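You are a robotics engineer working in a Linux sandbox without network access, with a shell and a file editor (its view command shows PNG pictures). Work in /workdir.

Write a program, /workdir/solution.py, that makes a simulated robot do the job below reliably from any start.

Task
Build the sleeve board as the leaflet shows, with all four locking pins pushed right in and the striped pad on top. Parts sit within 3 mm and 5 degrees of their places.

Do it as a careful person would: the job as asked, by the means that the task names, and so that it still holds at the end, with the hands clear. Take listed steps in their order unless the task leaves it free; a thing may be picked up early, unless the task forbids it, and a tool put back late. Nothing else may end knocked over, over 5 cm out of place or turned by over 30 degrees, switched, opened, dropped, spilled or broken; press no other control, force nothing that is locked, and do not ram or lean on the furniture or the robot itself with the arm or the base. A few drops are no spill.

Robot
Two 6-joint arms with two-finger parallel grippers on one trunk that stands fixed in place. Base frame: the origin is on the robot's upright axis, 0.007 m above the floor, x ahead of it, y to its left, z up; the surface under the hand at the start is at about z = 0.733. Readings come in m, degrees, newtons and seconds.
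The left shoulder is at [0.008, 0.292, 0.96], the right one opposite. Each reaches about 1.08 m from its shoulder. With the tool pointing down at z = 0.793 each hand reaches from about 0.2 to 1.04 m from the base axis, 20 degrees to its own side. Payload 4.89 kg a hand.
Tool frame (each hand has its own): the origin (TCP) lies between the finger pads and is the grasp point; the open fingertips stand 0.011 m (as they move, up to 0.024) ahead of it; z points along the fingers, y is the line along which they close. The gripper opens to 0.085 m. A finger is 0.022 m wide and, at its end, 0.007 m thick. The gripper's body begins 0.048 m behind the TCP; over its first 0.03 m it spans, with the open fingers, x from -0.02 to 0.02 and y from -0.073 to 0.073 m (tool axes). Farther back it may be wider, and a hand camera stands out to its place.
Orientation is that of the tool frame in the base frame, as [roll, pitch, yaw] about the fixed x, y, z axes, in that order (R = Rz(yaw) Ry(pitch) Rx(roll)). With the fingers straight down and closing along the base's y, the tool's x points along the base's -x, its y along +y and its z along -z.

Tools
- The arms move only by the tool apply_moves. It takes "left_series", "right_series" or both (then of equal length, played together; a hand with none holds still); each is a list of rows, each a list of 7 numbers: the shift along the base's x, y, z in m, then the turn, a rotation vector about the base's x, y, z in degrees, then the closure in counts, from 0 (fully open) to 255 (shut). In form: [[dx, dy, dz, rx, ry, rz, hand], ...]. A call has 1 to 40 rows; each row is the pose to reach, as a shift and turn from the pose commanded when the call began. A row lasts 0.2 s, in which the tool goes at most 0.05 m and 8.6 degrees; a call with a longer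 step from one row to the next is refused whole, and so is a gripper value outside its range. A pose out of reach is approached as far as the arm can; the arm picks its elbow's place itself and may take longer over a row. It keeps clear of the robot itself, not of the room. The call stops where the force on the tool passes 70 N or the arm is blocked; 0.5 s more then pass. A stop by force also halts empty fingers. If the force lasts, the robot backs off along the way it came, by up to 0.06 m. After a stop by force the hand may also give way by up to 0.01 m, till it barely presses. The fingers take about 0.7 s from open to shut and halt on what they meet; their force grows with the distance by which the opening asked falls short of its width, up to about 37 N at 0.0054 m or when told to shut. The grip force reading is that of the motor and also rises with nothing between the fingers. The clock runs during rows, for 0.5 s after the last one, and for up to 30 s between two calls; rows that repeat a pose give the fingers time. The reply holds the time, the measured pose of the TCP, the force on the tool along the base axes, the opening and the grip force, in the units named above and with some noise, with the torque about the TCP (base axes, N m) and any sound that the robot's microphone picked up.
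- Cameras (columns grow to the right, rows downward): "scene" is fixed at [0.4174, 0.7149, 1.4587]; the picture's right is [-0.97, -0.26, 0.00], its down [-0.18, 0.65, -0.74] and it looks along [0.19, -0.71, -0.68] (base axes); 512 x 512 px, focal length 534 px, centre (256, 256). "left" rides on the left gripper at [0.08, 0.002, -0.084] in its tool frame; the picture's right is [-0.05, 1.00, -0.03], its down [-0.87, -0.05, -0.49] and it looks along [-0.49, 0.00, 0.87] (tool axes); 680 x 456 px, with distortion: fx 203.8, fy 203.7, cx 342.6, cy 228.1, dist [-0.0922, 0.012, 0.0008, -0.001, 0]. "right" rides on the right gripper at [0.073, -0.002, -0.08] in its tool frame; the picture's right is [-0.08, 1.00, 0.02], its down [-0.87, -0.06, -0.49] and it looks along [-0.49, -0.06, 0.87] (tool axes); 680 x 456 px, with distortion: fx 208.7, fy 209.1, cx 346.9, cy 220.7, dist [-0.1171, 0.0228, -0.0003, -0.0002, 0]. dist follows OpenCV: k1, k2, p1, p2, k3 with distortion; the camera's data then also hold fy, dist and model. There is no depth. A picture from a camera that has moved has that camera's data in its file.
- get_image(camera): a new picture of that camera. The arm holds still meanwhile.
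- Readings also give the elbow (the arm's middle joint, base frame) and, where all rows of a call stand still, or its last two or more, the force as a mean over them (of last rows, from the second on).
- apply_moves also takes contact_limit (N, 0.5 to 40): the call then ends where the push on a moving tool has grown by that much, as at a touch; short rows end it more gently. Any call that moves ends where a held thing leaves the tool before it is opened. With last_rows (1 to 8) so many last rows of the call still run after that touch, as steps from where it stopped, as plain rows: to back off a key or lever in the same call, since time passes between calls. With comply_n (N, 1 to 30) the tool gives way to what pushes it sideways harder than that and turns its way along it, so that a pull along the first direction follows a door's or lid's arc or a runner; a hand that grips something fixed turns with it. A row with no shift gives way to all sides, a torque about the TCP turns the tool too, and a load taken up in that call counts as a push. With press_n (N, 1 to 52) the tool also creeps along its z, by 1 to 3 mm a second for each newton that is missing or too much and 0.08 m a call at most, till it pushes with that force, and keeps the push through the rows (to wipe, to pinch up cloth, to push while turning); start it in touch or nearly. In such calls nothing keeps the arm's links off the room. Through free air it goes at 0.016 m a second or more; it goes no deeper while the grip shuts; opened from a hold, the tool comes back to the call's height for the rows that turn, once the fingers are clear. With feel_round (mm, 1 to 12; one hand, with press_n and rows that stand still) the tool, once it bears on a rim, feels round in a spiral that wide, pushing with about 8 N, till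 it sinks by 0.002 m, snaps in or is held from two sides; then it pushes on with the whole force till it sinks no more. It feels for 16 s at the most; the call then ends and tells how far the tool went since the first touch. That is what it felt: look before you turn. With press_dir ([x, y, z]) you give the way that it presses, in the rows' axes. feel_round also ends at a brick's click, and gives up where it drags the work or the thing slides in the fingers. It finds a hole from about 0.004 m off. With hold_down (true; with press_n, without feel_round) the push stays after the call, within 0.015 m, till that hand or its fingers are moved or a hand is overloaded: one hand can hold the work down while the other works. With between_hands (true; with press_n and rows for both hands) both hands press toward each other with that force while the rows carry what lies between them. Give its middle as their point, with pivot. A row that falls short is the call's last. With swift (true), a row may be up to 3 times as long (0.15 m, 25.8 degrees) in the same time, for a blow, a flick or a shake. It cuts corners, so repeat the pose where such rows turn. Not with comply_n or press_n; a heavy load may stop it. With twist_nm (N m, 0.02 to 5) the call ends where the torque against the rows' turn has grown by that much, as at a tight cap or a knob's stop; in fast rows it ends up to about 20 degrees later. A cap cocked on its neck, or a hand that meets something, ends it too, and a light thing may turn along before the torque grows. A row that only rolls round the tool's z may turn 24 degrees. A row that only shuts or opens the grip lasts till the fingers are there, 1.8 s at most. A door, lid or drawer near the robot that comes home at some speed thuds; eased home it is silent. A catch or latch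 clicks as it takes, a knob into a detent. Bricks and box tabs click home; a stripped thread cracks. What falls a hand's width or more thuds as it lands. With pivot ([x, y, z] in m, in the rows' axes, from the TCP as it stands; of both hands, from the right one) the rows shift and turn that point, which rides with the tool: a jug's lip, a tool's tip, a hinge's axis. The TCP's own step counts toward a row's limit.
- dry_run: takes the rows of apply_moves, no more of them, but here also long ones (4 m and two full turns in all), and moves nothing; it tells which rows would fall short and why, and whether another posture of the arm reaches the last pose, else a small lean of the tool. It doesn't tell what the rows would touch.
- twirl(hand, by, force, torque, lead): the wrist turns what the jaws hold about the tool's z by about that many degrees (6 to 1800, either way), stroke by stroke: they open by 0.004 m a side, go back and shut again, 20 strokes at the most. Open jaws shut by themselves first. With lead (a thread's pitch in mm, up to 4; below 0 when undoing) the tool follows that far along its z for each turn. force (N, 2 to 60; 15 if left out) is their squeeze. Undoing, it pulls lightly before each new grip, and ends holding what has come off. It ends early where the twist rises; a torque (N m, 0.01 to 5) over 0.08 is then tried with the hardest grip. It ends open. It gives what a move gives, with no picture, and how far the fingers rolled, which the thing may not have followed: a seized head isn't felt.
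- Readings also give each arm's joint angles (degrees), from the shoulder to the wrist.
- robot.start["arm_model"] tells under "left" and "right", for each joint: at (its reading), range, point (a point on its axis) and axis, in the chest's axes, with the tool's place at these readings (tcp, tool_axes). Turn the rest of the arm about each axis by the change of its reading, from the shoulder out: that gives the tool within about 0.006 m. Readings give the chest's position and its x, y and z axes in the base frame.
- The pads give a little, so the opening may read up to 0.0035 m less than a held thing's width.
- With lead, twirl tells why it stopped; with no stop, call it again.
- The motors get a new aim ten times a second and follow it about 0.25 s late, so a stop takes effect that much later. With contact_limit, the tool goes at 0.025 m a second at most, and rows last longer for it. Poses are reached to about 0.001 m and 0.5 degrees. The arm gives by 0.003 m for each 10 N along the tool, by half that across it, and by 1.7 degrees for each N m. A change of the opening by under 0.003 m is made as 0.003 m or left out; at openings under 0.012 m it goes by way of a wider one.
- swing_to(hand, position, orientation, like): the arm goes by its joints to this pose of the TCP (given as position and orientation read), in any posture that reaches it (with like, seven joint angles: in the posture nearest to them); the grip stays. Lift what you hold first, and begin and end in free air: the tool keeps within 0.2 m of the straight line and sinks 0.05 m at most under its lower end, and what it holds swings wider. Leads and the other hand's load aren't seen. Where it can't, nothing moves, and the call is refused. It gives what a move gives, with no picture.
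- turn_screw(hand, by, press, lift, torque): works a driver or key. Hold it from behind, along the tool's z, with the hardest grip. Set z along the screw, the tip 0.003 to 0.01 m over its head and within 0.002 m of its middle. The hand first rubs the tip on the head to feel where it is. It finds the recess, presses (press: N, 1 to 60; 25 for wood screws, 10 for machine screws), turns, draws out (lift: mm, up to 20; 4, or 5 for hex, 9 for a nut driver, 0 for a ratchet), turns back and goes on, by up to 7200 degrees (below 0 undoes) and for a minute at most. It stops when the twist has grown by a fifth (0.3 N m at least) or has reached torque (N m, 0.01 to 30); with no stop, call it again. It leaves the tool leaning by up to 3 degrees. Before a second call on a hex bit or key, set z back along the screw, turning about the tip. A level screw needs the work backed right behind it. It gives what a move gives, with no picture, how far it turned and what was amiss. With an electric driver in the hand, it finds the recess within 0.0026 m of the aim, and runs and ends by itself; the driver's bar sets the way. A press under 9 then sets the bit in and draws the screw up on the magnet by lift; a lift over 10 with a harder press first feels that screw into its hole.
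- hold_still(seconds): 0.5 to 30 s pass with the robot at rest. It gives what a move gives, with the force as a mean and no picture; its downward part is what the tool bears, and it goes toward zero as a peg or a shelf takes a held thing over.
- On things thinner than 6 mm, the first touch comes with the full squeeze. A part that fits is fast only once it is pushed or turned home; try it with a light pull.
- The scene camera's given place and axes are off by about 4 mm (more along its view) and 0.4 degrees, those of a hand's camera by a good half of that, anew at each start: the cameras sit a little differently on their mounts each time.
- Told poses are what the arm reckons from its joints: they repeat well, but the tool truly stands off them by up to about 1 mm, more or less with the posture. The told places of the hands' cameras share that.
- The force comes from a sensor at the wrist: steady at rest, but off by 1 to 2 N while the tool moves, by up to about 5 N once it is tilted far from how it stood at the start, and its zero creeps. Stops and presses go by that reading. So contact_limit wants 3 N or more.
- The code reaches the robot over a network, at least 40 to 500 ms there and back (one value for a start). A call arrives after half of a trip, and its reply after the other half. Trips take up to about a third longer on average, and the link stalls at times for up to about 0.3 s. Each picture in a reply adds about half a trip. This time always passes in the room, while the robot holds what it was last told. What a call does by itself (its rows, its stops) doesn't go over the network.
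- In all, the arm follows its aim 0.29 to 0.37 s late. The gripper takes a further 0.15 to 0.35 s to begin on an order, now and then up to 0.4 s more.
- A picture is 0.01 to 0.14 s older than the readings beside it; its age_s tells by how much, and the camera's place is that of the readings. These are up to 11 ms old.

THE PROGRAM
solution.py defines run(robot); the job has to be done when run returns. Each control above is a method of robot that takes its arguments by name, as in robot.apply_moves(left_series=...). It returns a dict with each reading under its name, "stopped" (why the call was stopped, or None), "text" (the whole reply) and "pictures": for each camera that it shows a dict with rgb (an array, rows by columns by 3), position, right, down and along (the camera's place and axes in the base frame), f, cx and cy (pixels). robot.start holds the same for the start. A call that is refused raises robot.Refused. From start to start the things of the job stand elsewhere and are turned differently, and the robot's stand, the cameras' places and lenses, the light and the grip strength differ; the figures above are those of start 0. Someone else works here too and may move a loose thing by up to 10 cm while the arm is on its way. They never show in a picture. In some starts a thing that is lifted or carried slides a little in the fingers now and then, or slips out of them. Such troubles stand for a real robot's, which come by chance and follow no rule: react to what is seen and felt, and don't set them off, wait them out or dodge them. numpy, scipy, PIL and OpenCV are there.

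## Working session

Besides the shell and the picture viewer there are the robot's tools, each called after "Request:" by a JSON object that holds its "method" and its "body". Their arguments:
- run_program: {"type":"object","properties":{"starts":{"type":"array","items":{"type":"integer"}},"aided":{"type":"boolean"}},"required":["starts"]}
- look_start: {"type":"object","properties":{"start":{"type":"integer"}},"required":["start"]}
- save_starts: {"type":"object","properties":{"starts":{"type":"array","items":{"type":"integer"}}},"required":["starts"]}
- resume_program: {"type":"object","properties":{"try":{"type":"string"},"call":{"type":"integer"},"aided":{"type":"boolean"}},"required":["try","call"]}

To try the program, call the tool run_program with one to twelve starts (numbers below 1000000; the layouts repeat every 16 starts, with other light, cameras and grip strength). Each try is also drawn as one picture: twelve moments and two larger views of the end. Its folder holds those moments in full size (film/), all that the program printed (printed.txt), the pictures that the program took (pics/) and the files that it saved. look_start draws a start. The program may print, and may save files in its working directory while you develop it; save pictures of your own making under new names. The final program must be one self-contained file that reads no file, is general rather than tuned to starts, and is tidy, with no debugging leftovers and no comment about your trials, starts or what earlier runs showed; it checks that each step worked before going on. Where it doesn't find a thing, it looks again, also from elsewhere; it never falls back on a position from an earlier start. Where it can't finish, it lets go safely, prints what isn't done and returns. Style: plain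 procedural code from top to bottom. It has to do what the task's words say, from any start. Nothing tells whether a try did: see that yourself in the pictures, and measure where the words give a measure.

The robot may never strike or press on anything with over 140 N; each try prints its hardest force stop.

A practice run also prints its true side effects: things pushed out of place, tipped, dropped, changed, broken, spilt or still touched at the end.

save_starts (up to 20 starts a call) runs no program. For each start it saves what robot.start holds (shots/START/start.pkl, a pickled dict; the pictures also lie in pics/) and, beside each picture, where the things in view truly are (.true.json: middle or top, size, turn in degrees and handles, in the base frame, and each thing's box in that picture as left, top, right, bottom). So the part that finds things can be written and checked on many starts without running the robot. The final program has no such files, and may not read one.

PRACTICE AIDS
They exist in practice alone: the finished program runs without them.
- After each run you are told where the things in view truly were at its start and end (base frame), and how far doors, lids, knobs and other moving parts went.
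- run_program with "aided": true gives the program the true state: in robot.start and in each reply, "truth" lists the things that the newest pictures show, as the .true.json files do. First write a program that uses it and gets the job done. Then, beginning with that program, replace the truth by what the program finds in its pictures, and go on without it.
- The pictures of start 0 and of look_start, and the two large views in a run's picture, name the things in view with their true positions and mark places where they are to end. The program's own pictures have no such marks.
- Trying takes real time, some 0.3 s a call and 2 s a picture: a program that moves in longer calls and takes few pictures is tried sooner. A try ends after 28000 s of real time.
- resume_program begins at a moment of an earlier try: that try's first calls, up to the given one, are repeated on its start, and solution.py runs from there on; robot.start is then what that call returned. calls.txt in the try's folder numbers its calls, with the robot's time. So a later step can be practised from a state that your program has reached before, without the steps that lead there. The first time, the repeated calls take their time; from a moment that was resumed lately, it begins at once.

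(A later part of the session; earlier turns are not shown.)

View /workdir/v/scene_0.png

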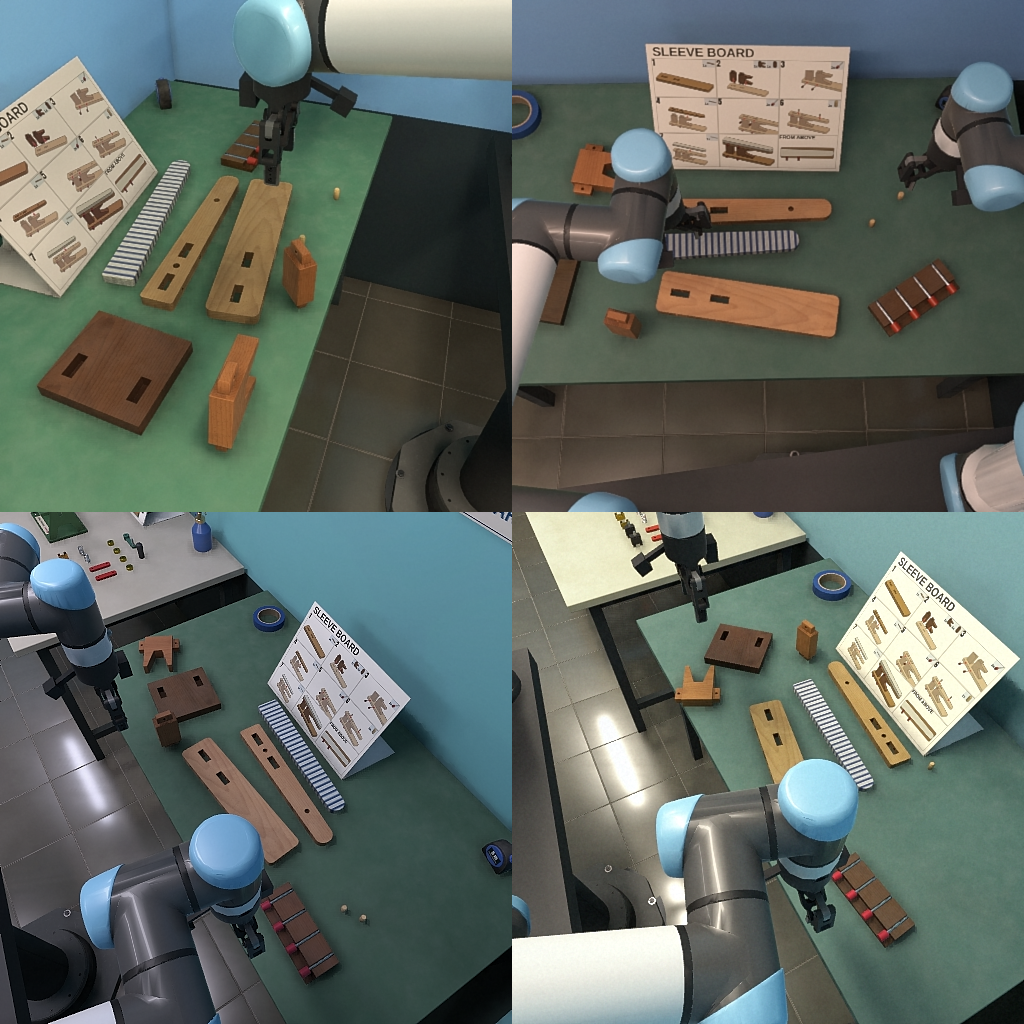

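View /workdir/v/scene_4.png

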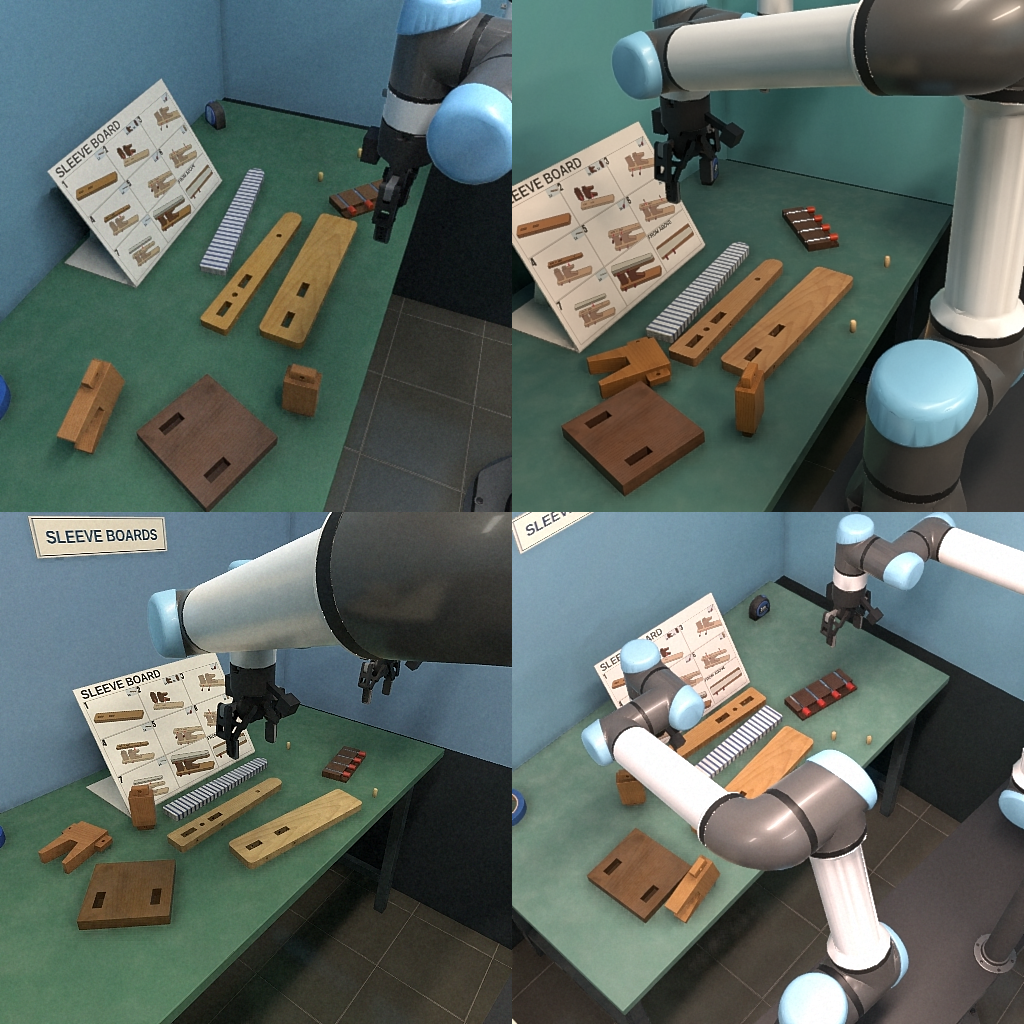

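View /workdir/v/scene_8.png

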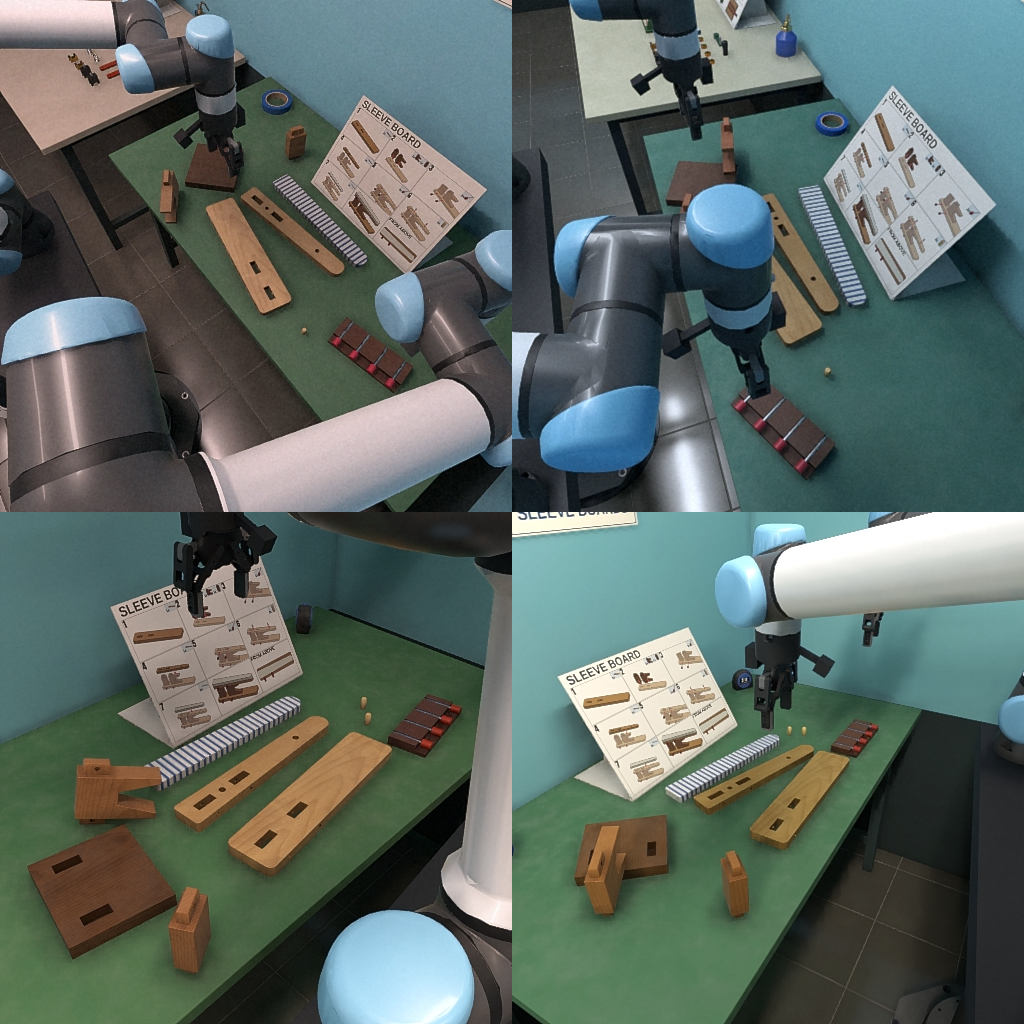

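View /workdir/v/scene_12.png

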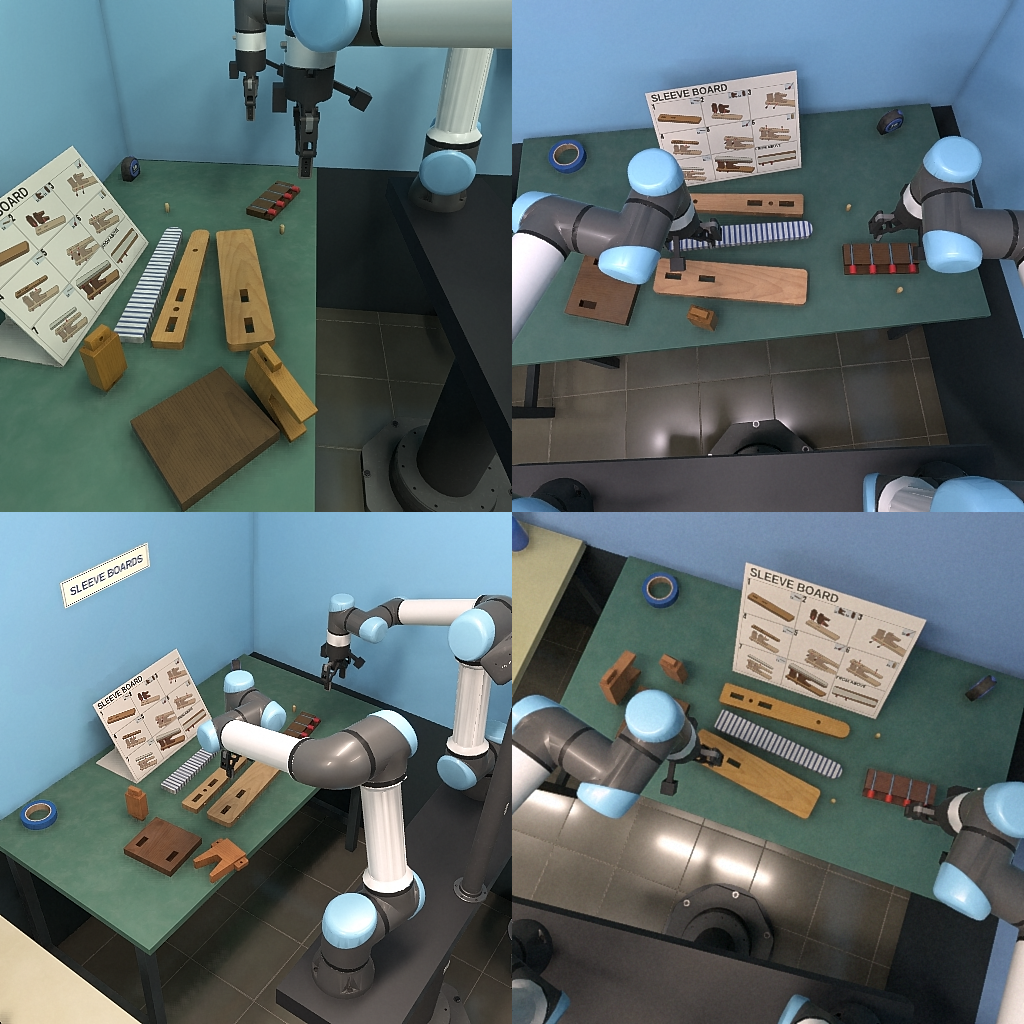

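Request:
{"method": "look_start", "body": {"start": 1}}

```text
clock: 0.0
left_position: [0.5317, 0.1769, 1.0361]
left_orientation: [-180.0, -0.1, -180.0]
left_force: [0.0, 0.0, 0.0]
left_ft_torque: [0.0, 0.0, 0.0]
left_width: 0.0851
left_grasp_force: 0.0
left_joint angles: [12.7, 4.9, 0.0, 100.7, 105.5, 90.0, 12.7]
left_elbow: [0.094, 0.4049, 1.383]
right_position: [0.5758, -0.2945, 1.0366]
right_orientation: [-179.9, 0.1, -179.9]
right_force: [0.0, 0.0, 0.0]
right_ft_torque: [0.0, 0.0, 0.0]
right_width: 0.0851
right_grasp_force: 0.0
right_joint angles: [-0.9, 4.8, 0.0, 100.8, 105.7, 90.1, -1.0]
right_elbow: [0.0949, -0.414, 1.3841]
chest position: [-0.0001, -0.0002, 0.9601]
chest axes: [[1.0, 0.0004, 0.0], [-0.0004, 1.0, 0.0], [0.0, 0.0, 1.0]]
pictures: runs/002_start1/pics/000_scene.png, runs/002_start1/pics/000_right.png, runs/002_start1/pics/000_left.png
```

View /workdir/runs/002_start1/pics/000_scene.png

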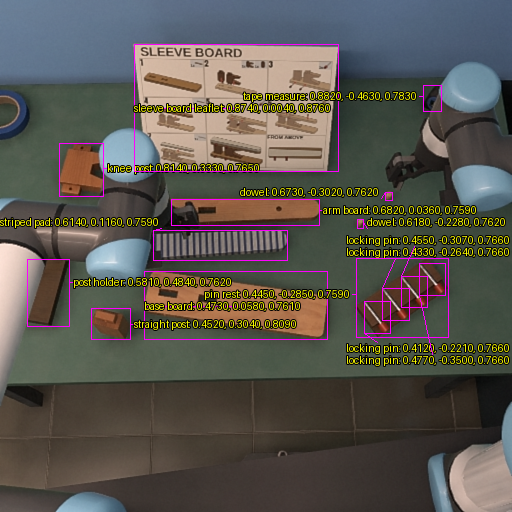

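```bash
cd /workdir && ls runs runs/*; python3 -c "
import cv2
im=cv2.imread('shots/1/pics/000_scene.png')[35:180,125:345]
cv2.imwrite('v/leaf1.png',cv2.resize(im,None,fx=5,fy=5,interpolation=cv2.INTER_CUBIC))
"
```

```text
runs:
002_start1

runs/002_start1:
pics
```

View /workdir/v/leaf1.png

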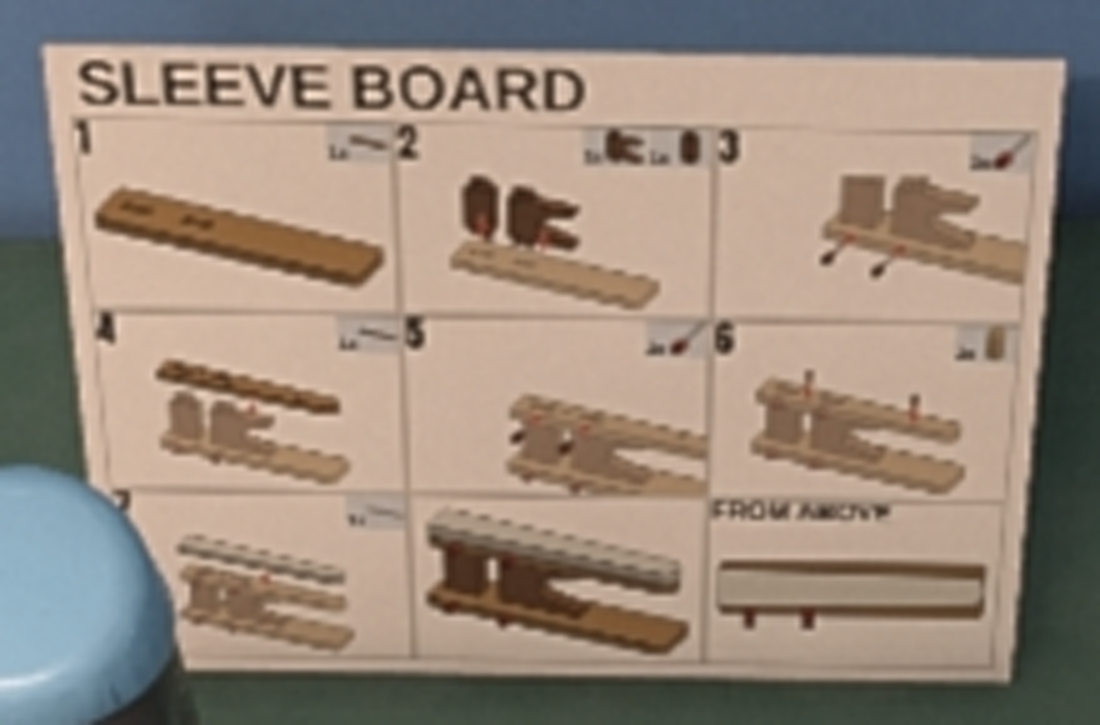

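```bash
cd /workdir && mkdir -p dev && cat > dev/base0.py <<'EOF'
import numpy as np, cv2, pickle, time, os
from scipy.spatial.transform import Rotation as Rot
S = {}
def note(r):
    S['r'] = r
    return r
def pose(h):
    r = S['r']
    return np.array(r[h+'_position']), Rot.from_euler('xyz', r[h+'_orientation'], degrees=True).as_matrix()
GRIP = {'left':0,'right':0}
def goto(robot, h, p, R, step=0.045, **kw):
    for _ in range(5):
        p0, R0 = pose(h)
        d = np.array(p)-p0; rv = Rot.from_matrix(R@R0.T).as_rotvec(degrees=True)
        n = int(max(1, np.ceil(np.linalg.norm(d)/step), np.ceil(np.linalg.norm(rv)/8)))
        rows = [list(d*k/n)+list(rv*k/n)+[GRIP[h]] for k in range(1, min(n,40)+1)]
        r = note(robot.apply_moves(**{h+'_series':rows}, **kw))
        if r['stopped']: print('STOP', r['stopped'])
        if n<=40 or r['stopped']: break
    return r
def down(yaw=0, tilt=0):
    return Rot.from_euler('z', yaw, degrees=True).as_matrix() @ Rot.from_euler('y', -tilt, degrees=True).as_matrix() @ np.diag([-1.,1,-1])
LOG=[]
def snap(robot, cam, tag=''):
    r = robot.get_image(camera=cam)
    LOG.append((tag,cam,r))
    return r
def campose(h, target, dist, yaw, tilt):
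    R = down(yaw, tilt)
    c = np.array([0.08,0,-0.084]); a = np.array([-0.30,0,0.954])
    return np.array(target)-R@(c+a*dist), R
EOF
cat dev/base0.py > solution.py; cat >> solution.py <<'EOF'
def run(robot):
    note(robot.start)
    print(os.getcwd(), [m for m in dir(robot) if not m.startswith('_')])
    T = {t['name']:t for t in robot.start['truth']}
    L = T['sleeve board leaflet']; c=np.array(L['centre']); yaw=L['yaw']+90
    side = np.array([-np.sin(np.radians(yaw)), np.cos(np.radians(yaw)),0]); fw=np.array([side[1],-side[0],0])
    up = fw*0.587+np.array([0,0,0.81])
    for v in (0.065,-0.025,-0.09):
        for u in (0.12,0,-0.12):
            p,R = campose('left', c+side*u+up*v, 0.15, yaw, 35)
            r=goto(robot,'left',p,R)
            r2=snap(robot,'left')
    print(r['text']); print(r.keys()); print(r['pictures'].keys()); print(r2['text']); print(r2.keys())
    pickle.dump(LOG,open('log.pkl','wb'))
EOF
```

```text
(no output)
```

Request:
{"method": "run_program", "body": {"starts": [1], "aided": true}}

```text
start 1: the program ran to its end; ended at 17 s after 18 calls; force stops 0; side effects: none; picture: runs/003_start1/film.png
truly, at the start (base frame, m): base board middle [0.473, 0.058, 0.761], turned -106.0 degrees; straight post middle [0.452, 0.304, 0.809], turned -112.0 degrees; knee post middle [0.814, 0.333, 0.765], turned -107.0 degrees; arm board middle [0.682, 0.036, 0.759], turned -96.0 degrees; locking pin middle [0.412, -0.221, 0.766], turned -63.0 degrees; locking pin middle [0.433, -0.264, 0.766], turned -63.0 degrees; locking pin middle [0.455, -0.307, 0.766], turned -63.0 degrees; locking pin middle [0.477, -0.35, 0.766], turned -63.0 degrees; dowel middle [0.673, -0.302, 0.762], turned 60.0 degrees; dowel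 middle [0.618, -0.228, 0.762], turned 172.0 degrees; striped pad middle [0.614, 0.116, 0.759], turned -94.0 degrees; pin rest middle [0.445, -0.285, 0.759], turned -63.0 degrees; post holder middle [0.581, 0.484, 0.762], turned -107.0 degrees; sleeve board leaflet middle [0.874, 0.004, 0.876], turned -99.0 degrees; tape measure middle [0.882, -0.463, 0.783], turned -131.0 degrees
truly, at the end (base frame, m): base board middle [0.473, 0.058, 0.761], turned -106.0 degrees; straight post middle [0.452, 0.304, 0.809], turned -112.0 degrees; knee post middle [0.814, 0.333, 0.765], turned -107.0 degrees; arm board middle [0.682, 0.036, 0.759], turned -96.0 degrees; locking pin middle [0.412, -0.221, 0.766], turned -63.0 degrees; locking pin middle [0.433, -0.264, 0.766], turned -63.0 degrees; locking pin middle [0.455, -0.307, 0.766], turned -63.0 degrees; locking pin middle [0.477, -0.35, 0.766], turned -63.0 degrees; dowel middle [0.673, -0.302, 0.762], turned 60.0 degrees; dowel middle [0.618, -0.228, 0.762], turned 172.0 degrees; striped pad middle [0.614, 0.116, 0.759], turned -94.0 degrees; sleeve board leaflet middle [0.874, 0.004, 0.876], turned -99.0 degrees; pin rest middle [0.445, -0.285, 0.759], turned -63.0 degrees; tape measure middle [0.882, -0.463, 0.783], turned -131.0 degrees
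/workdir/runs/003_start1 ['Refused', 'start']
clock: 16.3
left_position: [0.7983, -0.1052, 0.8722]
left_orientation: [-179.9, 34.8, 171.2]
left_force: [0.8, -0.7, -0.6]
left_ft_torque: [0.05, 0.06, 0.08]
left_width: 0.0851
left_grasp_force: 0.1
left_joint angles: [30.1, 54.6, 0.0, 64.4, 151.9, 101.9, 17.8]
left_elbow: [0.3559, 0.24, 1.206]
right_position: [0.5756, -0.2948, 1.0368]
right_orientation: [-179.9, 0.1, -179.9]
right_force: [-0.7, 0.2, -0.2]
right_ft_torque: [-0.04, -0.1, 0.0]
right_width: 0.0851
right_grasp_force: 0.1
right_joint angles: [-0.9, 4.7, 0.0, 100.8, 105.7, 90.1, -1.0]
right_elbow: [0.0949, -0.414, 1.3841]
left joints allow a turn about the tool's z of: [190.0, -150.0]
chest position: [-0.0001, -0.0002, 0.9601]
chest axes: [[1.0, -0.0001, 0.0], [0.0001, 1.0, 0.0], [0.0, 0.0, 1.0]]
dict_keys(['stopped', 'text', 'clock', 'left_position', 'left_orientation', 'left_force', 'left_ft_torque', 'left_width', 'left_grasp_force', 'left_joint angles', 'left_elbow', 'right_position', 'right_orientation', 'right_force', 'right_ft_torque', 'right_width', 'right_grasp_force', 'right_joint angles', 'right_elbow', "left joints allow a turn about the tool's z of", 'chest position', 'chest axes', 'truth', 'pictures'])
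dict_keys([])
taken
dict_keys(['stopped', 'text', 'taken', 'truth', 'pictures'])
```

```bash
cd /workdir && ls runs/003_start1 runs/003_start1/pics | head -40; python3 -c "
import cv2, pickle, numpy as np
L=pickle.load(open('runs/003_start1/log.pkl','rb'))
print(L[0][2]['truth'][:2])
ims=[cv2.resize(r['pictures']['left']['rgb'][::-1,::-1,::-1][150:340,200:480],None,fx=2,fy=2,interpolation=cv2.INTER_CUBIC) for _,c,r in L]
cv2.imwrite('v/a.png',np.vstack([np.hstack(ims[i:i+3]) for i in (0,3,6)]))
"
```

```text
runs/003_start1:
calls.txt
film
film.png
log.pkl
pics
printed.txt
solution.py

runs/003_start1/pics:
000_left.json
000_left.png
000_right.json
000_right.png
000_scene.json
000_scene.png
002_left.json
002_left.png
004_left.json
004_left.png
007_left.json
007_left.png
009_left.json
009_left.png
011_left.json
011_left.png
014_left.json
014_left.png
016_left.json
016_left.png
018_left.json
018_left.png
021_left.json
021_left.png
[{'name': 'base board', 'centre': [0.473, 0.058, 0.761], 'size': [0.367, 0.087, 0.022], 'yaw': -106.0, 'tilt': 0, 'foot_top_z': [0.75, 0.772]}, {'name': 'straight post', 'centre': [0.452, 0.304, 0.809], 'size': [0.054, 0.031, 0.12], 'yaw': -112.0, 'tilt': 0, 'foot_top_z': [0.749, 0.869]}]
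```

View /workdir/v/a.png

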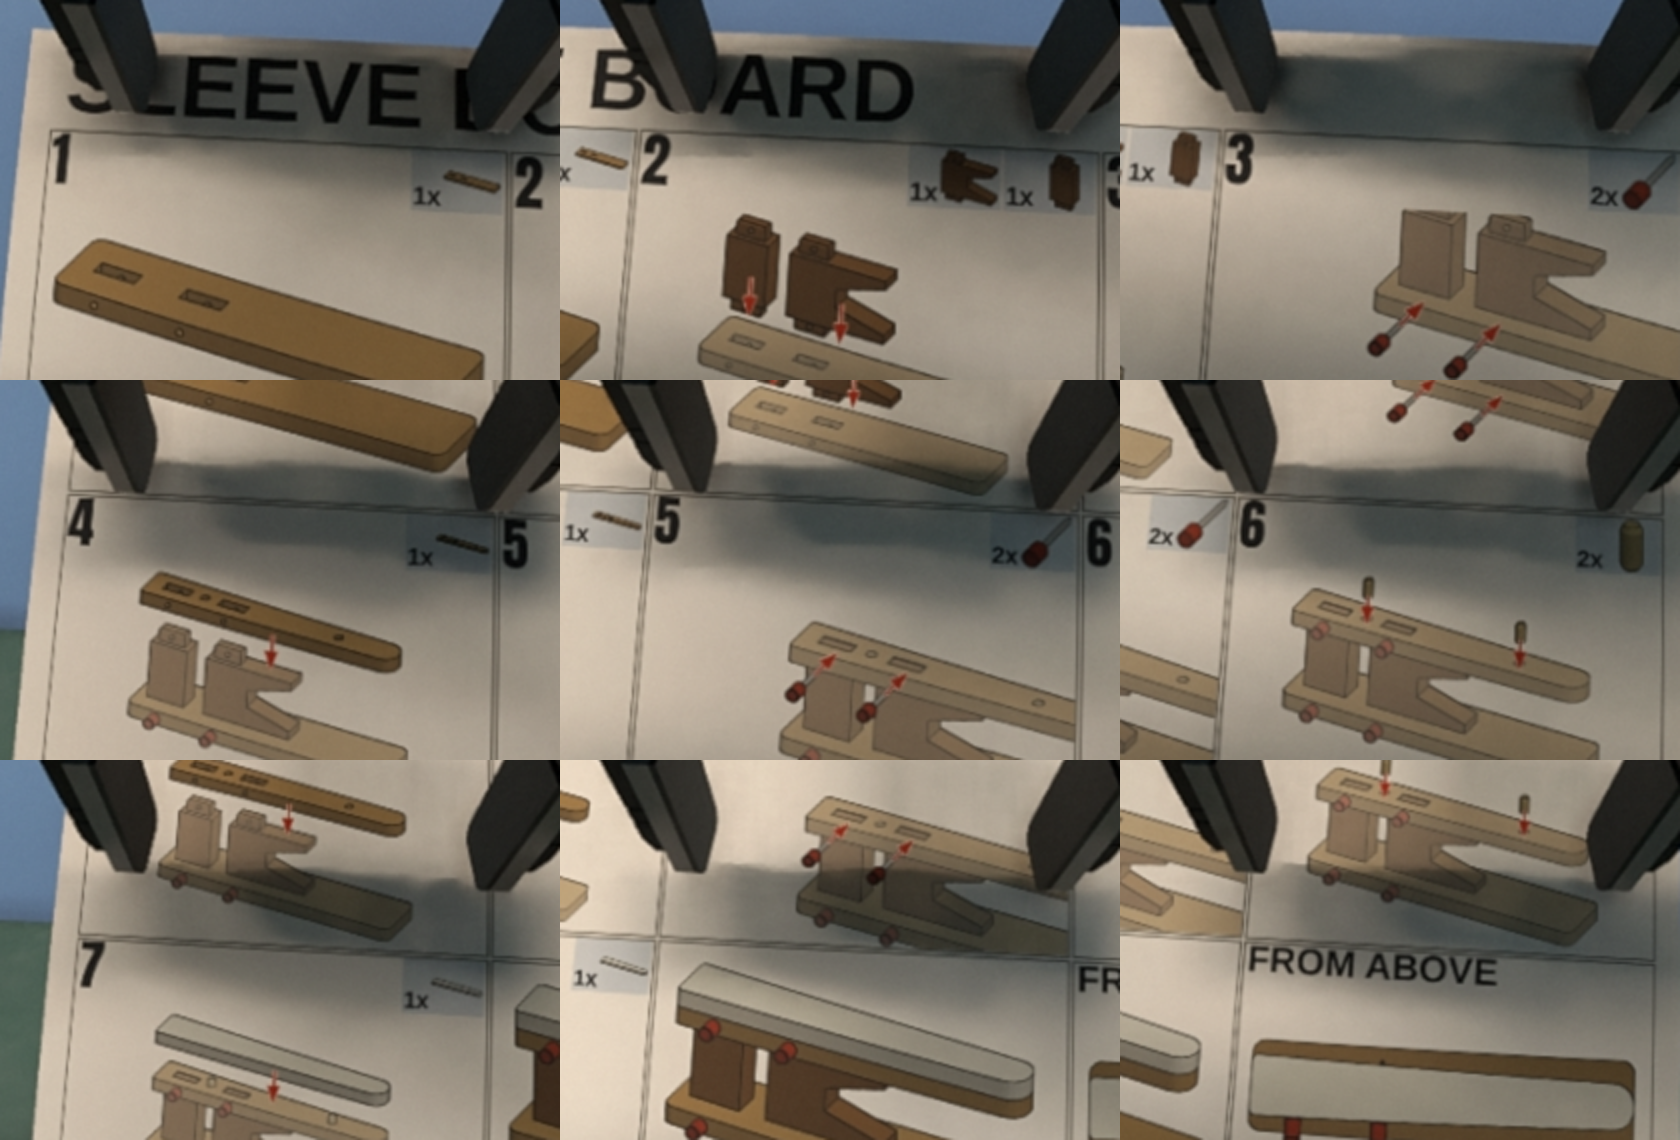

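```bash
cd /workdir
cat dev/base0.py > solution.py; cat >> solution.py <<'EOF'
def run(robot):
    note(robot.start)
    T = {t['name']:t for t in robot.start['truth']}
    def view(h,tag,c,d,yaw,tilt):
        p,R = campose(h,c,d,yaw,tilt); goto(robot,h,p,R); snap(robot,h,tag)
    goto(robot,'right',[0.5,-0.45,1.03],down())
    k=np.array(T['knee post']['centre'])
    for yaw,tilt in ((0,-17),(0,20),(80,20),(80,-17),(-90,20),(-90,-17),(-90,-45),(0,-45)):
        view('left','knee',k,0.19,yaw,tilt)
    b=np.array([0.66,0.09,0.77])
    view('left','base',b,0.3,0,-17)
    for yaw,tilt in ((0,-17),(0,30),(70,-17),(-90,-17),(0,-50)):
        view('left','base',b,0.17,yaw,tilt)
    b=np.array([0.77,0.1,0.77])
    for yaw,tilt in ((0,-17),(0,25),(-90,-17)):
        view('left','arm',b,0.17,yaw,tilt)
    view('left','arm',[0.785,-0.13,0.77],0.17,0,-17)
    view('left','all',[0.785,-0.02,0.77],0.28,0,-17)
    view('left','pad',[0.89,0.08,0.77],0.17,0,0)
    view('left','pad',[0.9,-0.17,0.77],0.17,0,0)
    goto(robot,'left',[0.75,0.2,1.0],down())
    k=np.array(T['straight post']['centre'])+[0,0,0.02]
    for yaw,tilt in ((0,0),(0,35),(40,35),(80,35),(-60,35)):
        view('left','post',k,0.21,yaw,tilt)
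    goto(robot,'left',[0.6,0.2,1.05],down())
    k=np.array(T['pin rest']['centre'])
    for yaw,tilt in ((0,-17),(0,30),(90,30),(90,-17),(-90,20)):
        view('right','pins',k,0.17,yaw,tilt)
    for yaw,tilt in ((0,-17),(0,40)):
        view('right','dowel',[0.875,-0.276,0.76],0.16,yaw,tilt)
    goto(robot,'right',[0.6,-0.3,1.1],down())
    view('right','hand',[0.6,0.2,1.15],0.33,90,70)
    for yaw in (45,90,-45,-90):
        goto(robot,'left',[0.6,0.2,1.05],down(yaw)); snap(robot,'right','hand')
    pickle.dump(LOG,open('log.pkl','wb'))
EOF
cat > dev/mont.py <<'EOF'
import sys,pickle,cv2,numpy as np
def mont(ims,cols,out):
    h=max(i.shape[0] for i in ims); w=max(i.shape[1] for i in ims)
    rows=(len(ims)+cols-1)//cols
    M=np.zeros((rows*h,cols*w,3),np.uint8)
    for k,i in enumerate(ims): M[k//cols*h:k//cols*h+i.shape[0],k%cols*w:k%cols*w+i.shape[1]]=i
    cv2.imwrite(out,M)
if __name__=='__main__':
    L=pickle.load(open(sys.argv[1]+'/log.pkl','rb'))
    idx=[int(a) for a in sys.argv[2].split(',')]
    ims=[]
    for i in idx:
        im=L[i][2]['pictures'][L[i][1]]['rgb'][::-1,::-1,::-1].copy()
        if len(sys.argv)>3: im=cv2.resize(im[130:370,180:500],None,fx=2,fy=2,interpolation=cv2.INTER_CUBIC)
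        cv2.putText(im,f'{i} {L[i][0]}',(5,15),0,0.5,(0,255,255),1); ims.append(im)
    mont(ims,2,'/workdir/v/a.png')
EOF
```

```text
(no output)
```

Request:
{"method": "run_program", "body": {"starts": [14], "aided": true}}

```text
start 14: the program ran to its end; ended at 113 s after 80 calls; force stops 0; side effects: none; picture: runs/004_start14/film.png
truly, at the start (base frame, m): base board middle [0.671, -0.025, 0.758], turned -85.0 degrees; straight post middle [0.868, 0.291, 0.808], turned -173.0 degrees; knee post middle [0.547, 0.29, 0.762], turned 79.0 degrees; arm board middle [0.776, -0.016, 0.756], turned -86.0 degrees; locking pin middle [0.698, -0.292, 0.763], turned -83.0 degrees; locking pin middle [0.704, -0.342, 0.763], turned -83.0 degrees; locking pin middle [0.71, -0.392, 0.763], turned -83.0 degrees; locking pin middle [0.716, -0.441, 0.763], turned -83.0 degrees; dowel middle [0.875, -0.276, 0.759], turned -159.0 degrees; dowel middle [0.795, -0.459, 0.759], turned -90.0 degrees; striped pad middle [0.89, -0.043, 0.756], turned -86.0 degrees; pin rest middle [0.708, -0.367, 0.756], turned -83.0 degrees; post holder middle [0.72, 0.342, 0.759], turned -85.0 degrees
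truly, at the end (base frame, m): base board middle [0.671, -0.025, 0.758], turned -85.0 degrees; straight post middle [0.868, 0.291, 0.808], turned -173.0 degrees; knee post middle [0.547, 0.29, 0.762], turned 79.0 degrees; arm board middle [0.776, -0.016, 0.756], turned -86.0 degrees; locking pin middle [0.698, -0.292, 0.763], turned -83.0 degrees; locking pin middle [0.704, -0.342, 0.763], turned -83.0 degrees; locking pin middle [0.71, -0.392, 0.763], turned -83.0 degrees; locking pin middle [0.716, -0.441, 0.763], turned -83.0 degrees; dowel middle [0.875, -0.276, 0.759], turned -159.0 degrees; striped pad middle [0.89, -0.043, 0.756], turned -86.0 degrees; post holder middle [0.72, 0.342, 0.759], turned -85.0 degrees
```

```bash
cd /workdir && python3 dev/mont.py runs/004_start14 0,2,4,7,10,15 c && cp v/a.png v/b.png && python3 dev/mont.py runs/004_start14 18,23,26,28,32,33 c
```

```text
(no output)
```

View /workdir/v/b.png

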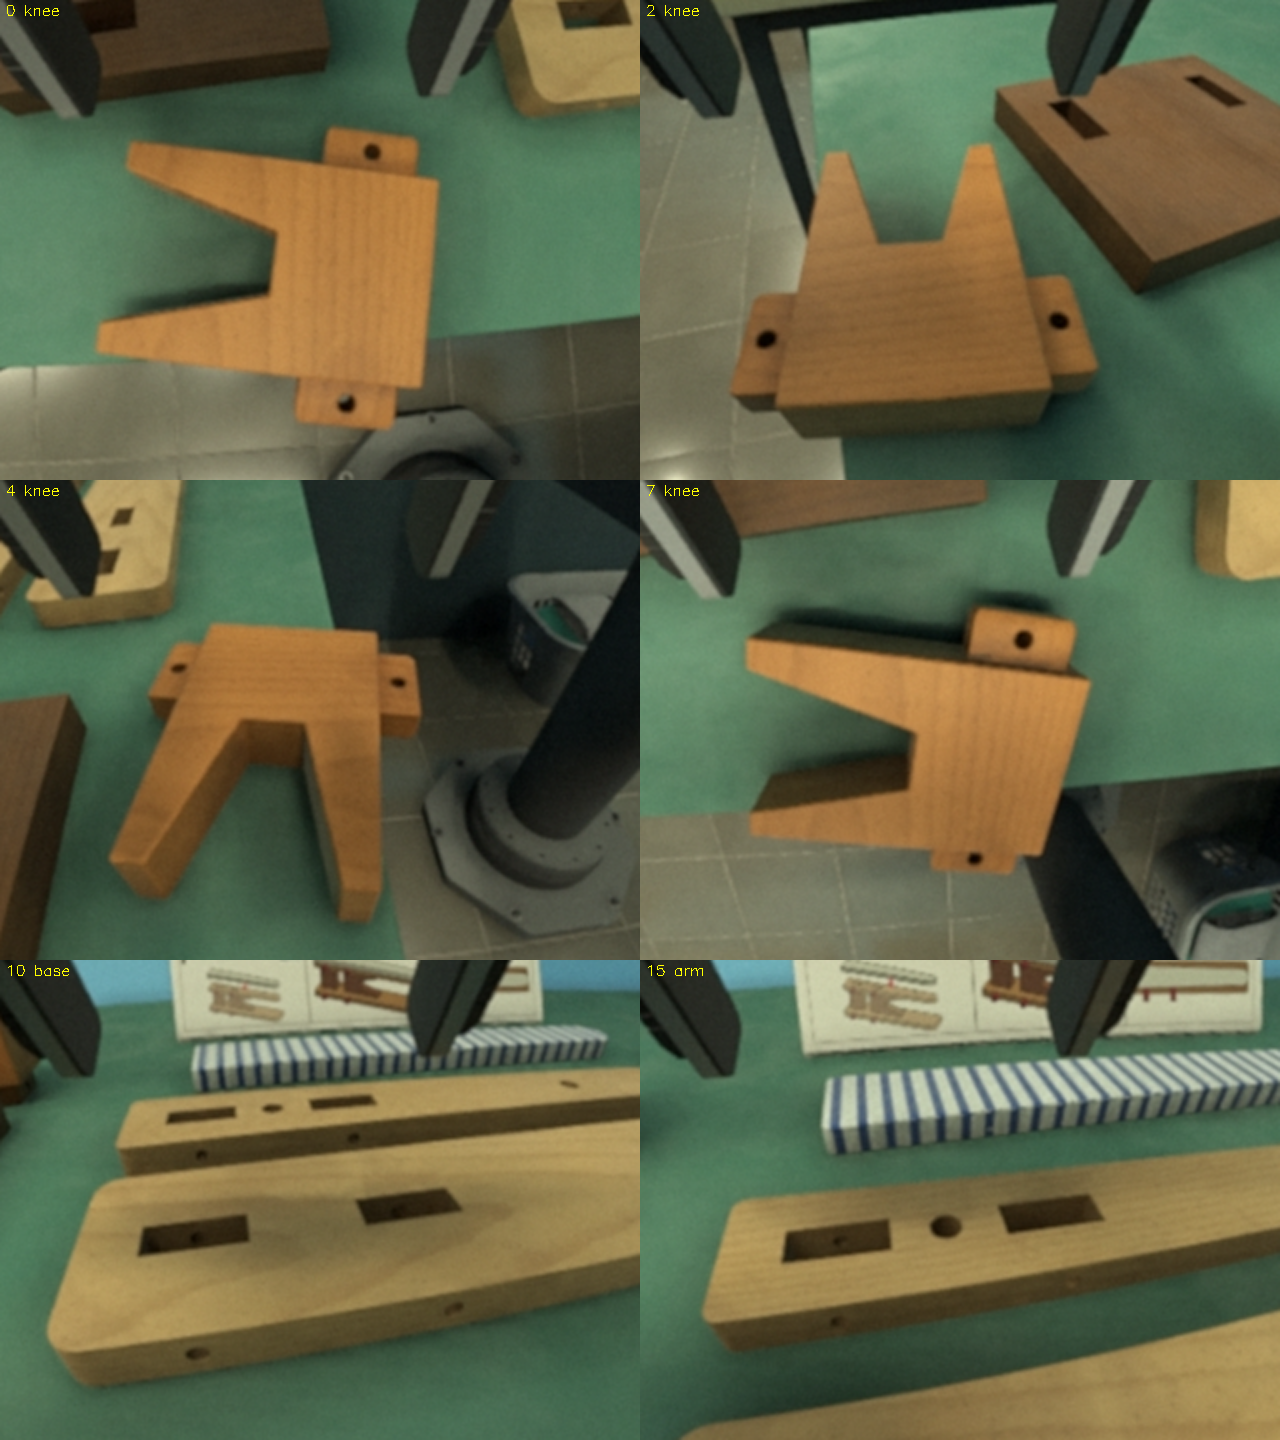

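View /workdir/v/a.png

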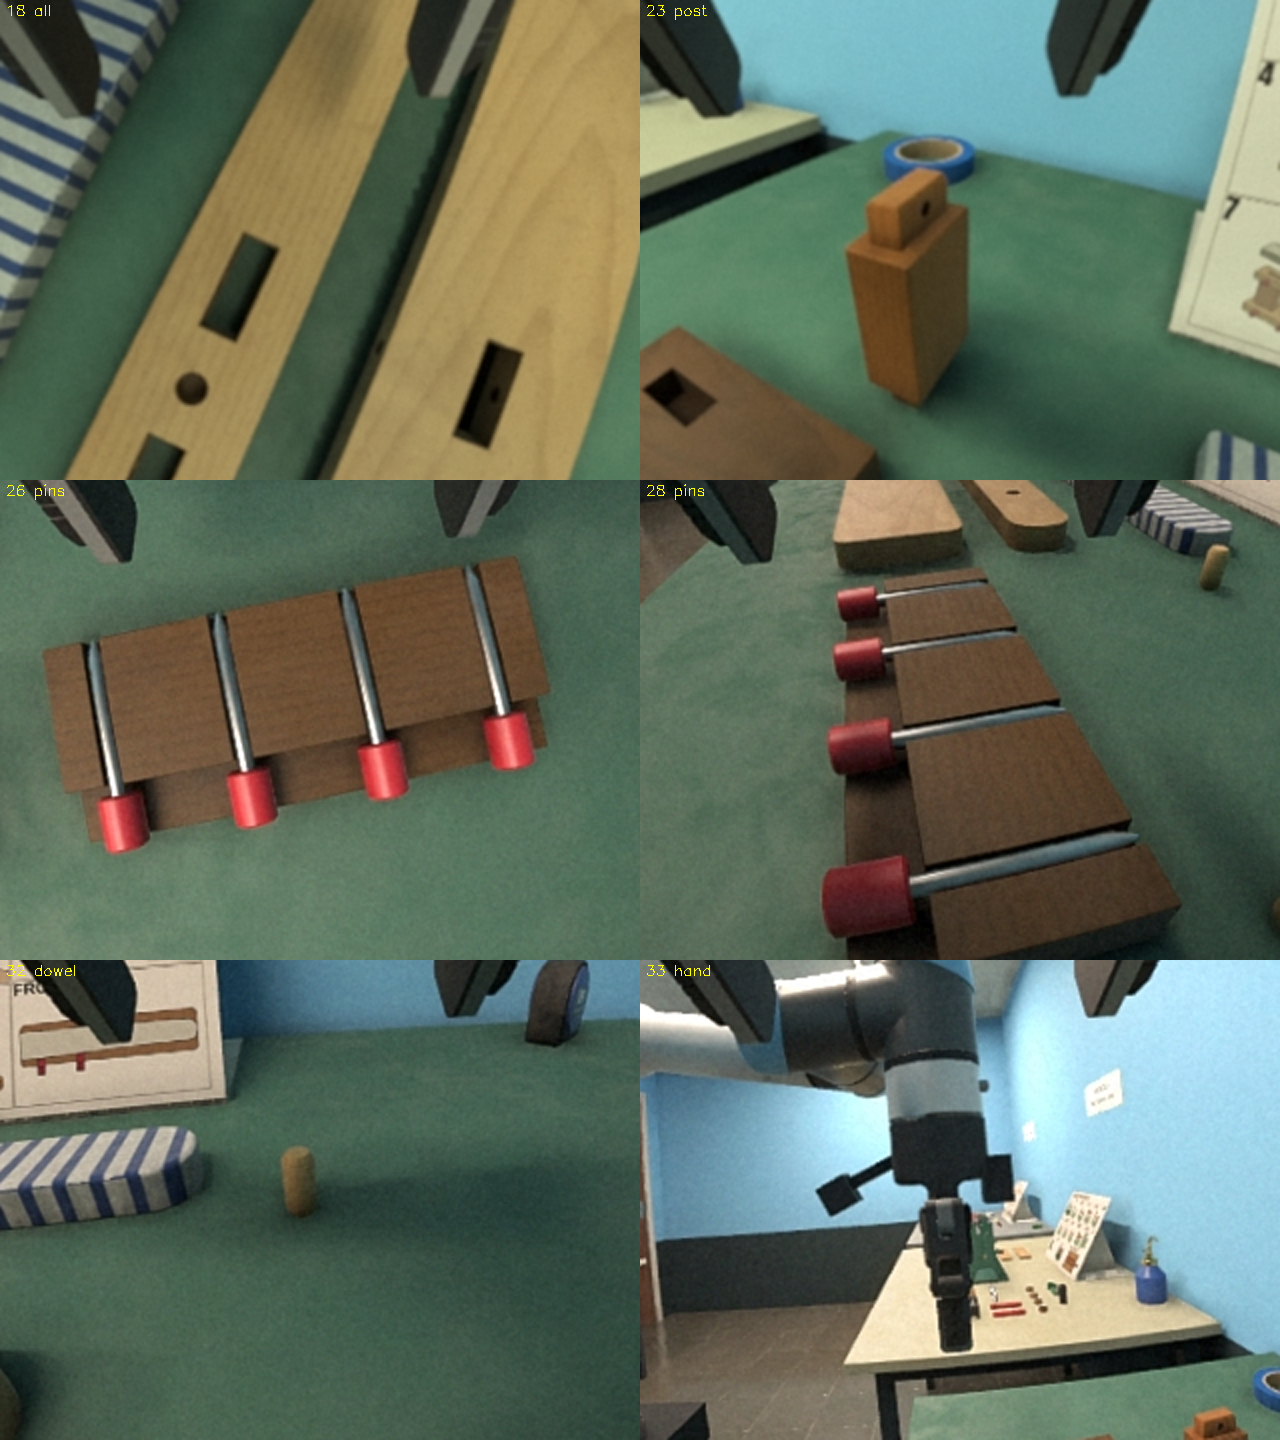

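```bash
cd /workdir && sed -n 30,44p runs/004_start14/calls.txt | cut -c1-300; cat > dev/cam.py <<'EOF'
import numpy as np, cv2
def project(pic,P):
    A=np.array([pic['right'],pic['down'],pic['along']])
    q=(np.asarray(P)-pic['position'])@A.T
    z=np.maximum(q[...,2],1e-4)
    x,y=q[...,0]/z,q[...,1]/z
    if 'dist' in pic:
        k1,k2,p1,p2,k3=pic['dist']; r=x*x+y*y; g=1+k1*r+k2*r*r+k3*r**3
        x,y=x*g+2*p1*x*y+p2*(r+2*x*x), y*g+p1*(r+2*y*y)+2*p2*x*y
    return np.stack([pic['f']*x+pic['cx'],pic.get('fy',pic['f'])*y+pic['cy']],-1)
def rect(pic,o,ex,ey,xr,yr,res,grid=True):
    xs=np.arange(xr[0],xr[1],res); ys=np.arange(yr[1],yr[0],-res)
    X,Y=np.meshgrid(xs,ys)
    uv=project(pic,np.array(o)+X[...,None]*ex+Y[...,None]*ey).astype(np.float32)
    im=cv2.remap(pic['rgb'][...,::-1].copy(),uv[...,0],uv[...,1],cv2.INTER_CUBIC)
    if grid:
        for x in np.arange(np.ceil(xr[0]*100),xr[1]*100):
            for y in np.arange(np.ceil(yr[0]*100),yr[1]*100):
                c=(int(round((x/100-xr[0])/res)),int(round((yr[1]-y/100)/res)))
                cv2.circle(im,c,2 if x%5==0 and y%5==0 else 1,(0,0,255) if x==0 or y==0 else (255,255,255),-1)
    return im
def ax(yaw):
    a=np.radians(yaw); return np.array([np.cos(a),np.sin(a),0]),np.array([-np.sin(a),np.cos(a),0])
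EOF
python3 -c "
import sys; sys.path.insert(0,'dev')
from cam import *; from mont import mont; import pickle
L=pickle.load(open('runs/004_start14/log.pkl','rb')); P=[r['pictures'][c] for _,c,r in L]
for i in range(13,22): print(i,P[i]['position'],P[i]['along'])
a=rect(P[0],[.547,.29,.778],*ax(79),(-.08,.08),(-.08,.08),0.00025)
b=rect(P[26],[.708,-.367,.763],*ax(-83),(-.1,.06),(-.08,.08),0.00025)
c=rect(P[8],[.671,-.025,.769],*ax(-85),(-.2,.2),(-.055,.055),0.4/1280)
d=rect(P[8],[.776,-.016,.766],*ax(-86),(-.2,.2),(-.04,.04),0.4/1280)
e=rect(P[14],[.776,-.016,.766],*ax(-86),(-.2,.2),(-.04,.04),0.4/1280)
cv2.imwrite('v/a.png',np.vstack([np.hstack([a[:640,:640],b[:640,:640]]),c[:,:1280],d[:,:1280],e[:,:1280]]))
"
```

```text
30 42.3 s apply_moves
31 42.4 s get_image
32 44.4 s apply_moves
33 44.5 s get_image
34 47.9 s apply_moves
35 48.0 s get_image
36 49.9 s apply_moves
37 50.0 s get_image
38 51.0 s apply_moves
39 51.1 s get_image
40 52.8 s apply_moves
41 52.9 s get_image
42 54.8 s apply_moves
43 54.9 s get_image
44 57.1 s apply_moves
13 [0.7085 0.0849 0.9257] [-0.32   -0.0103 -0.9474]
14 [0.7654 0.0951 0.9392] [ 0.1251 -0.0632 -0.9902]
15 [0.6527 0.0949 0.8935] [ 0.7547 -0.0652 -0.6529]
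16 [0.7651 0.1044 0.939 ] [-0.0581 -0.1251 -0.9905]
17 [0.7584 0.0314 0.9392] [ 0.0154 -0.136  -0.9906]
18 [0.7574 0.032  0.9412] [ 0.0237 -0.1423 -0.9896]
19 [0.7784 0.0555 0.9376] [ 0.1831 -0.1623 -0.9696]
20 [0.7785 0.0533 0.9366] [ 0.1891 -0.162  -0.9685]
21 [0.8018 0.285  1.0273] [ 0.4071 -0.0627 -0.9112]
```

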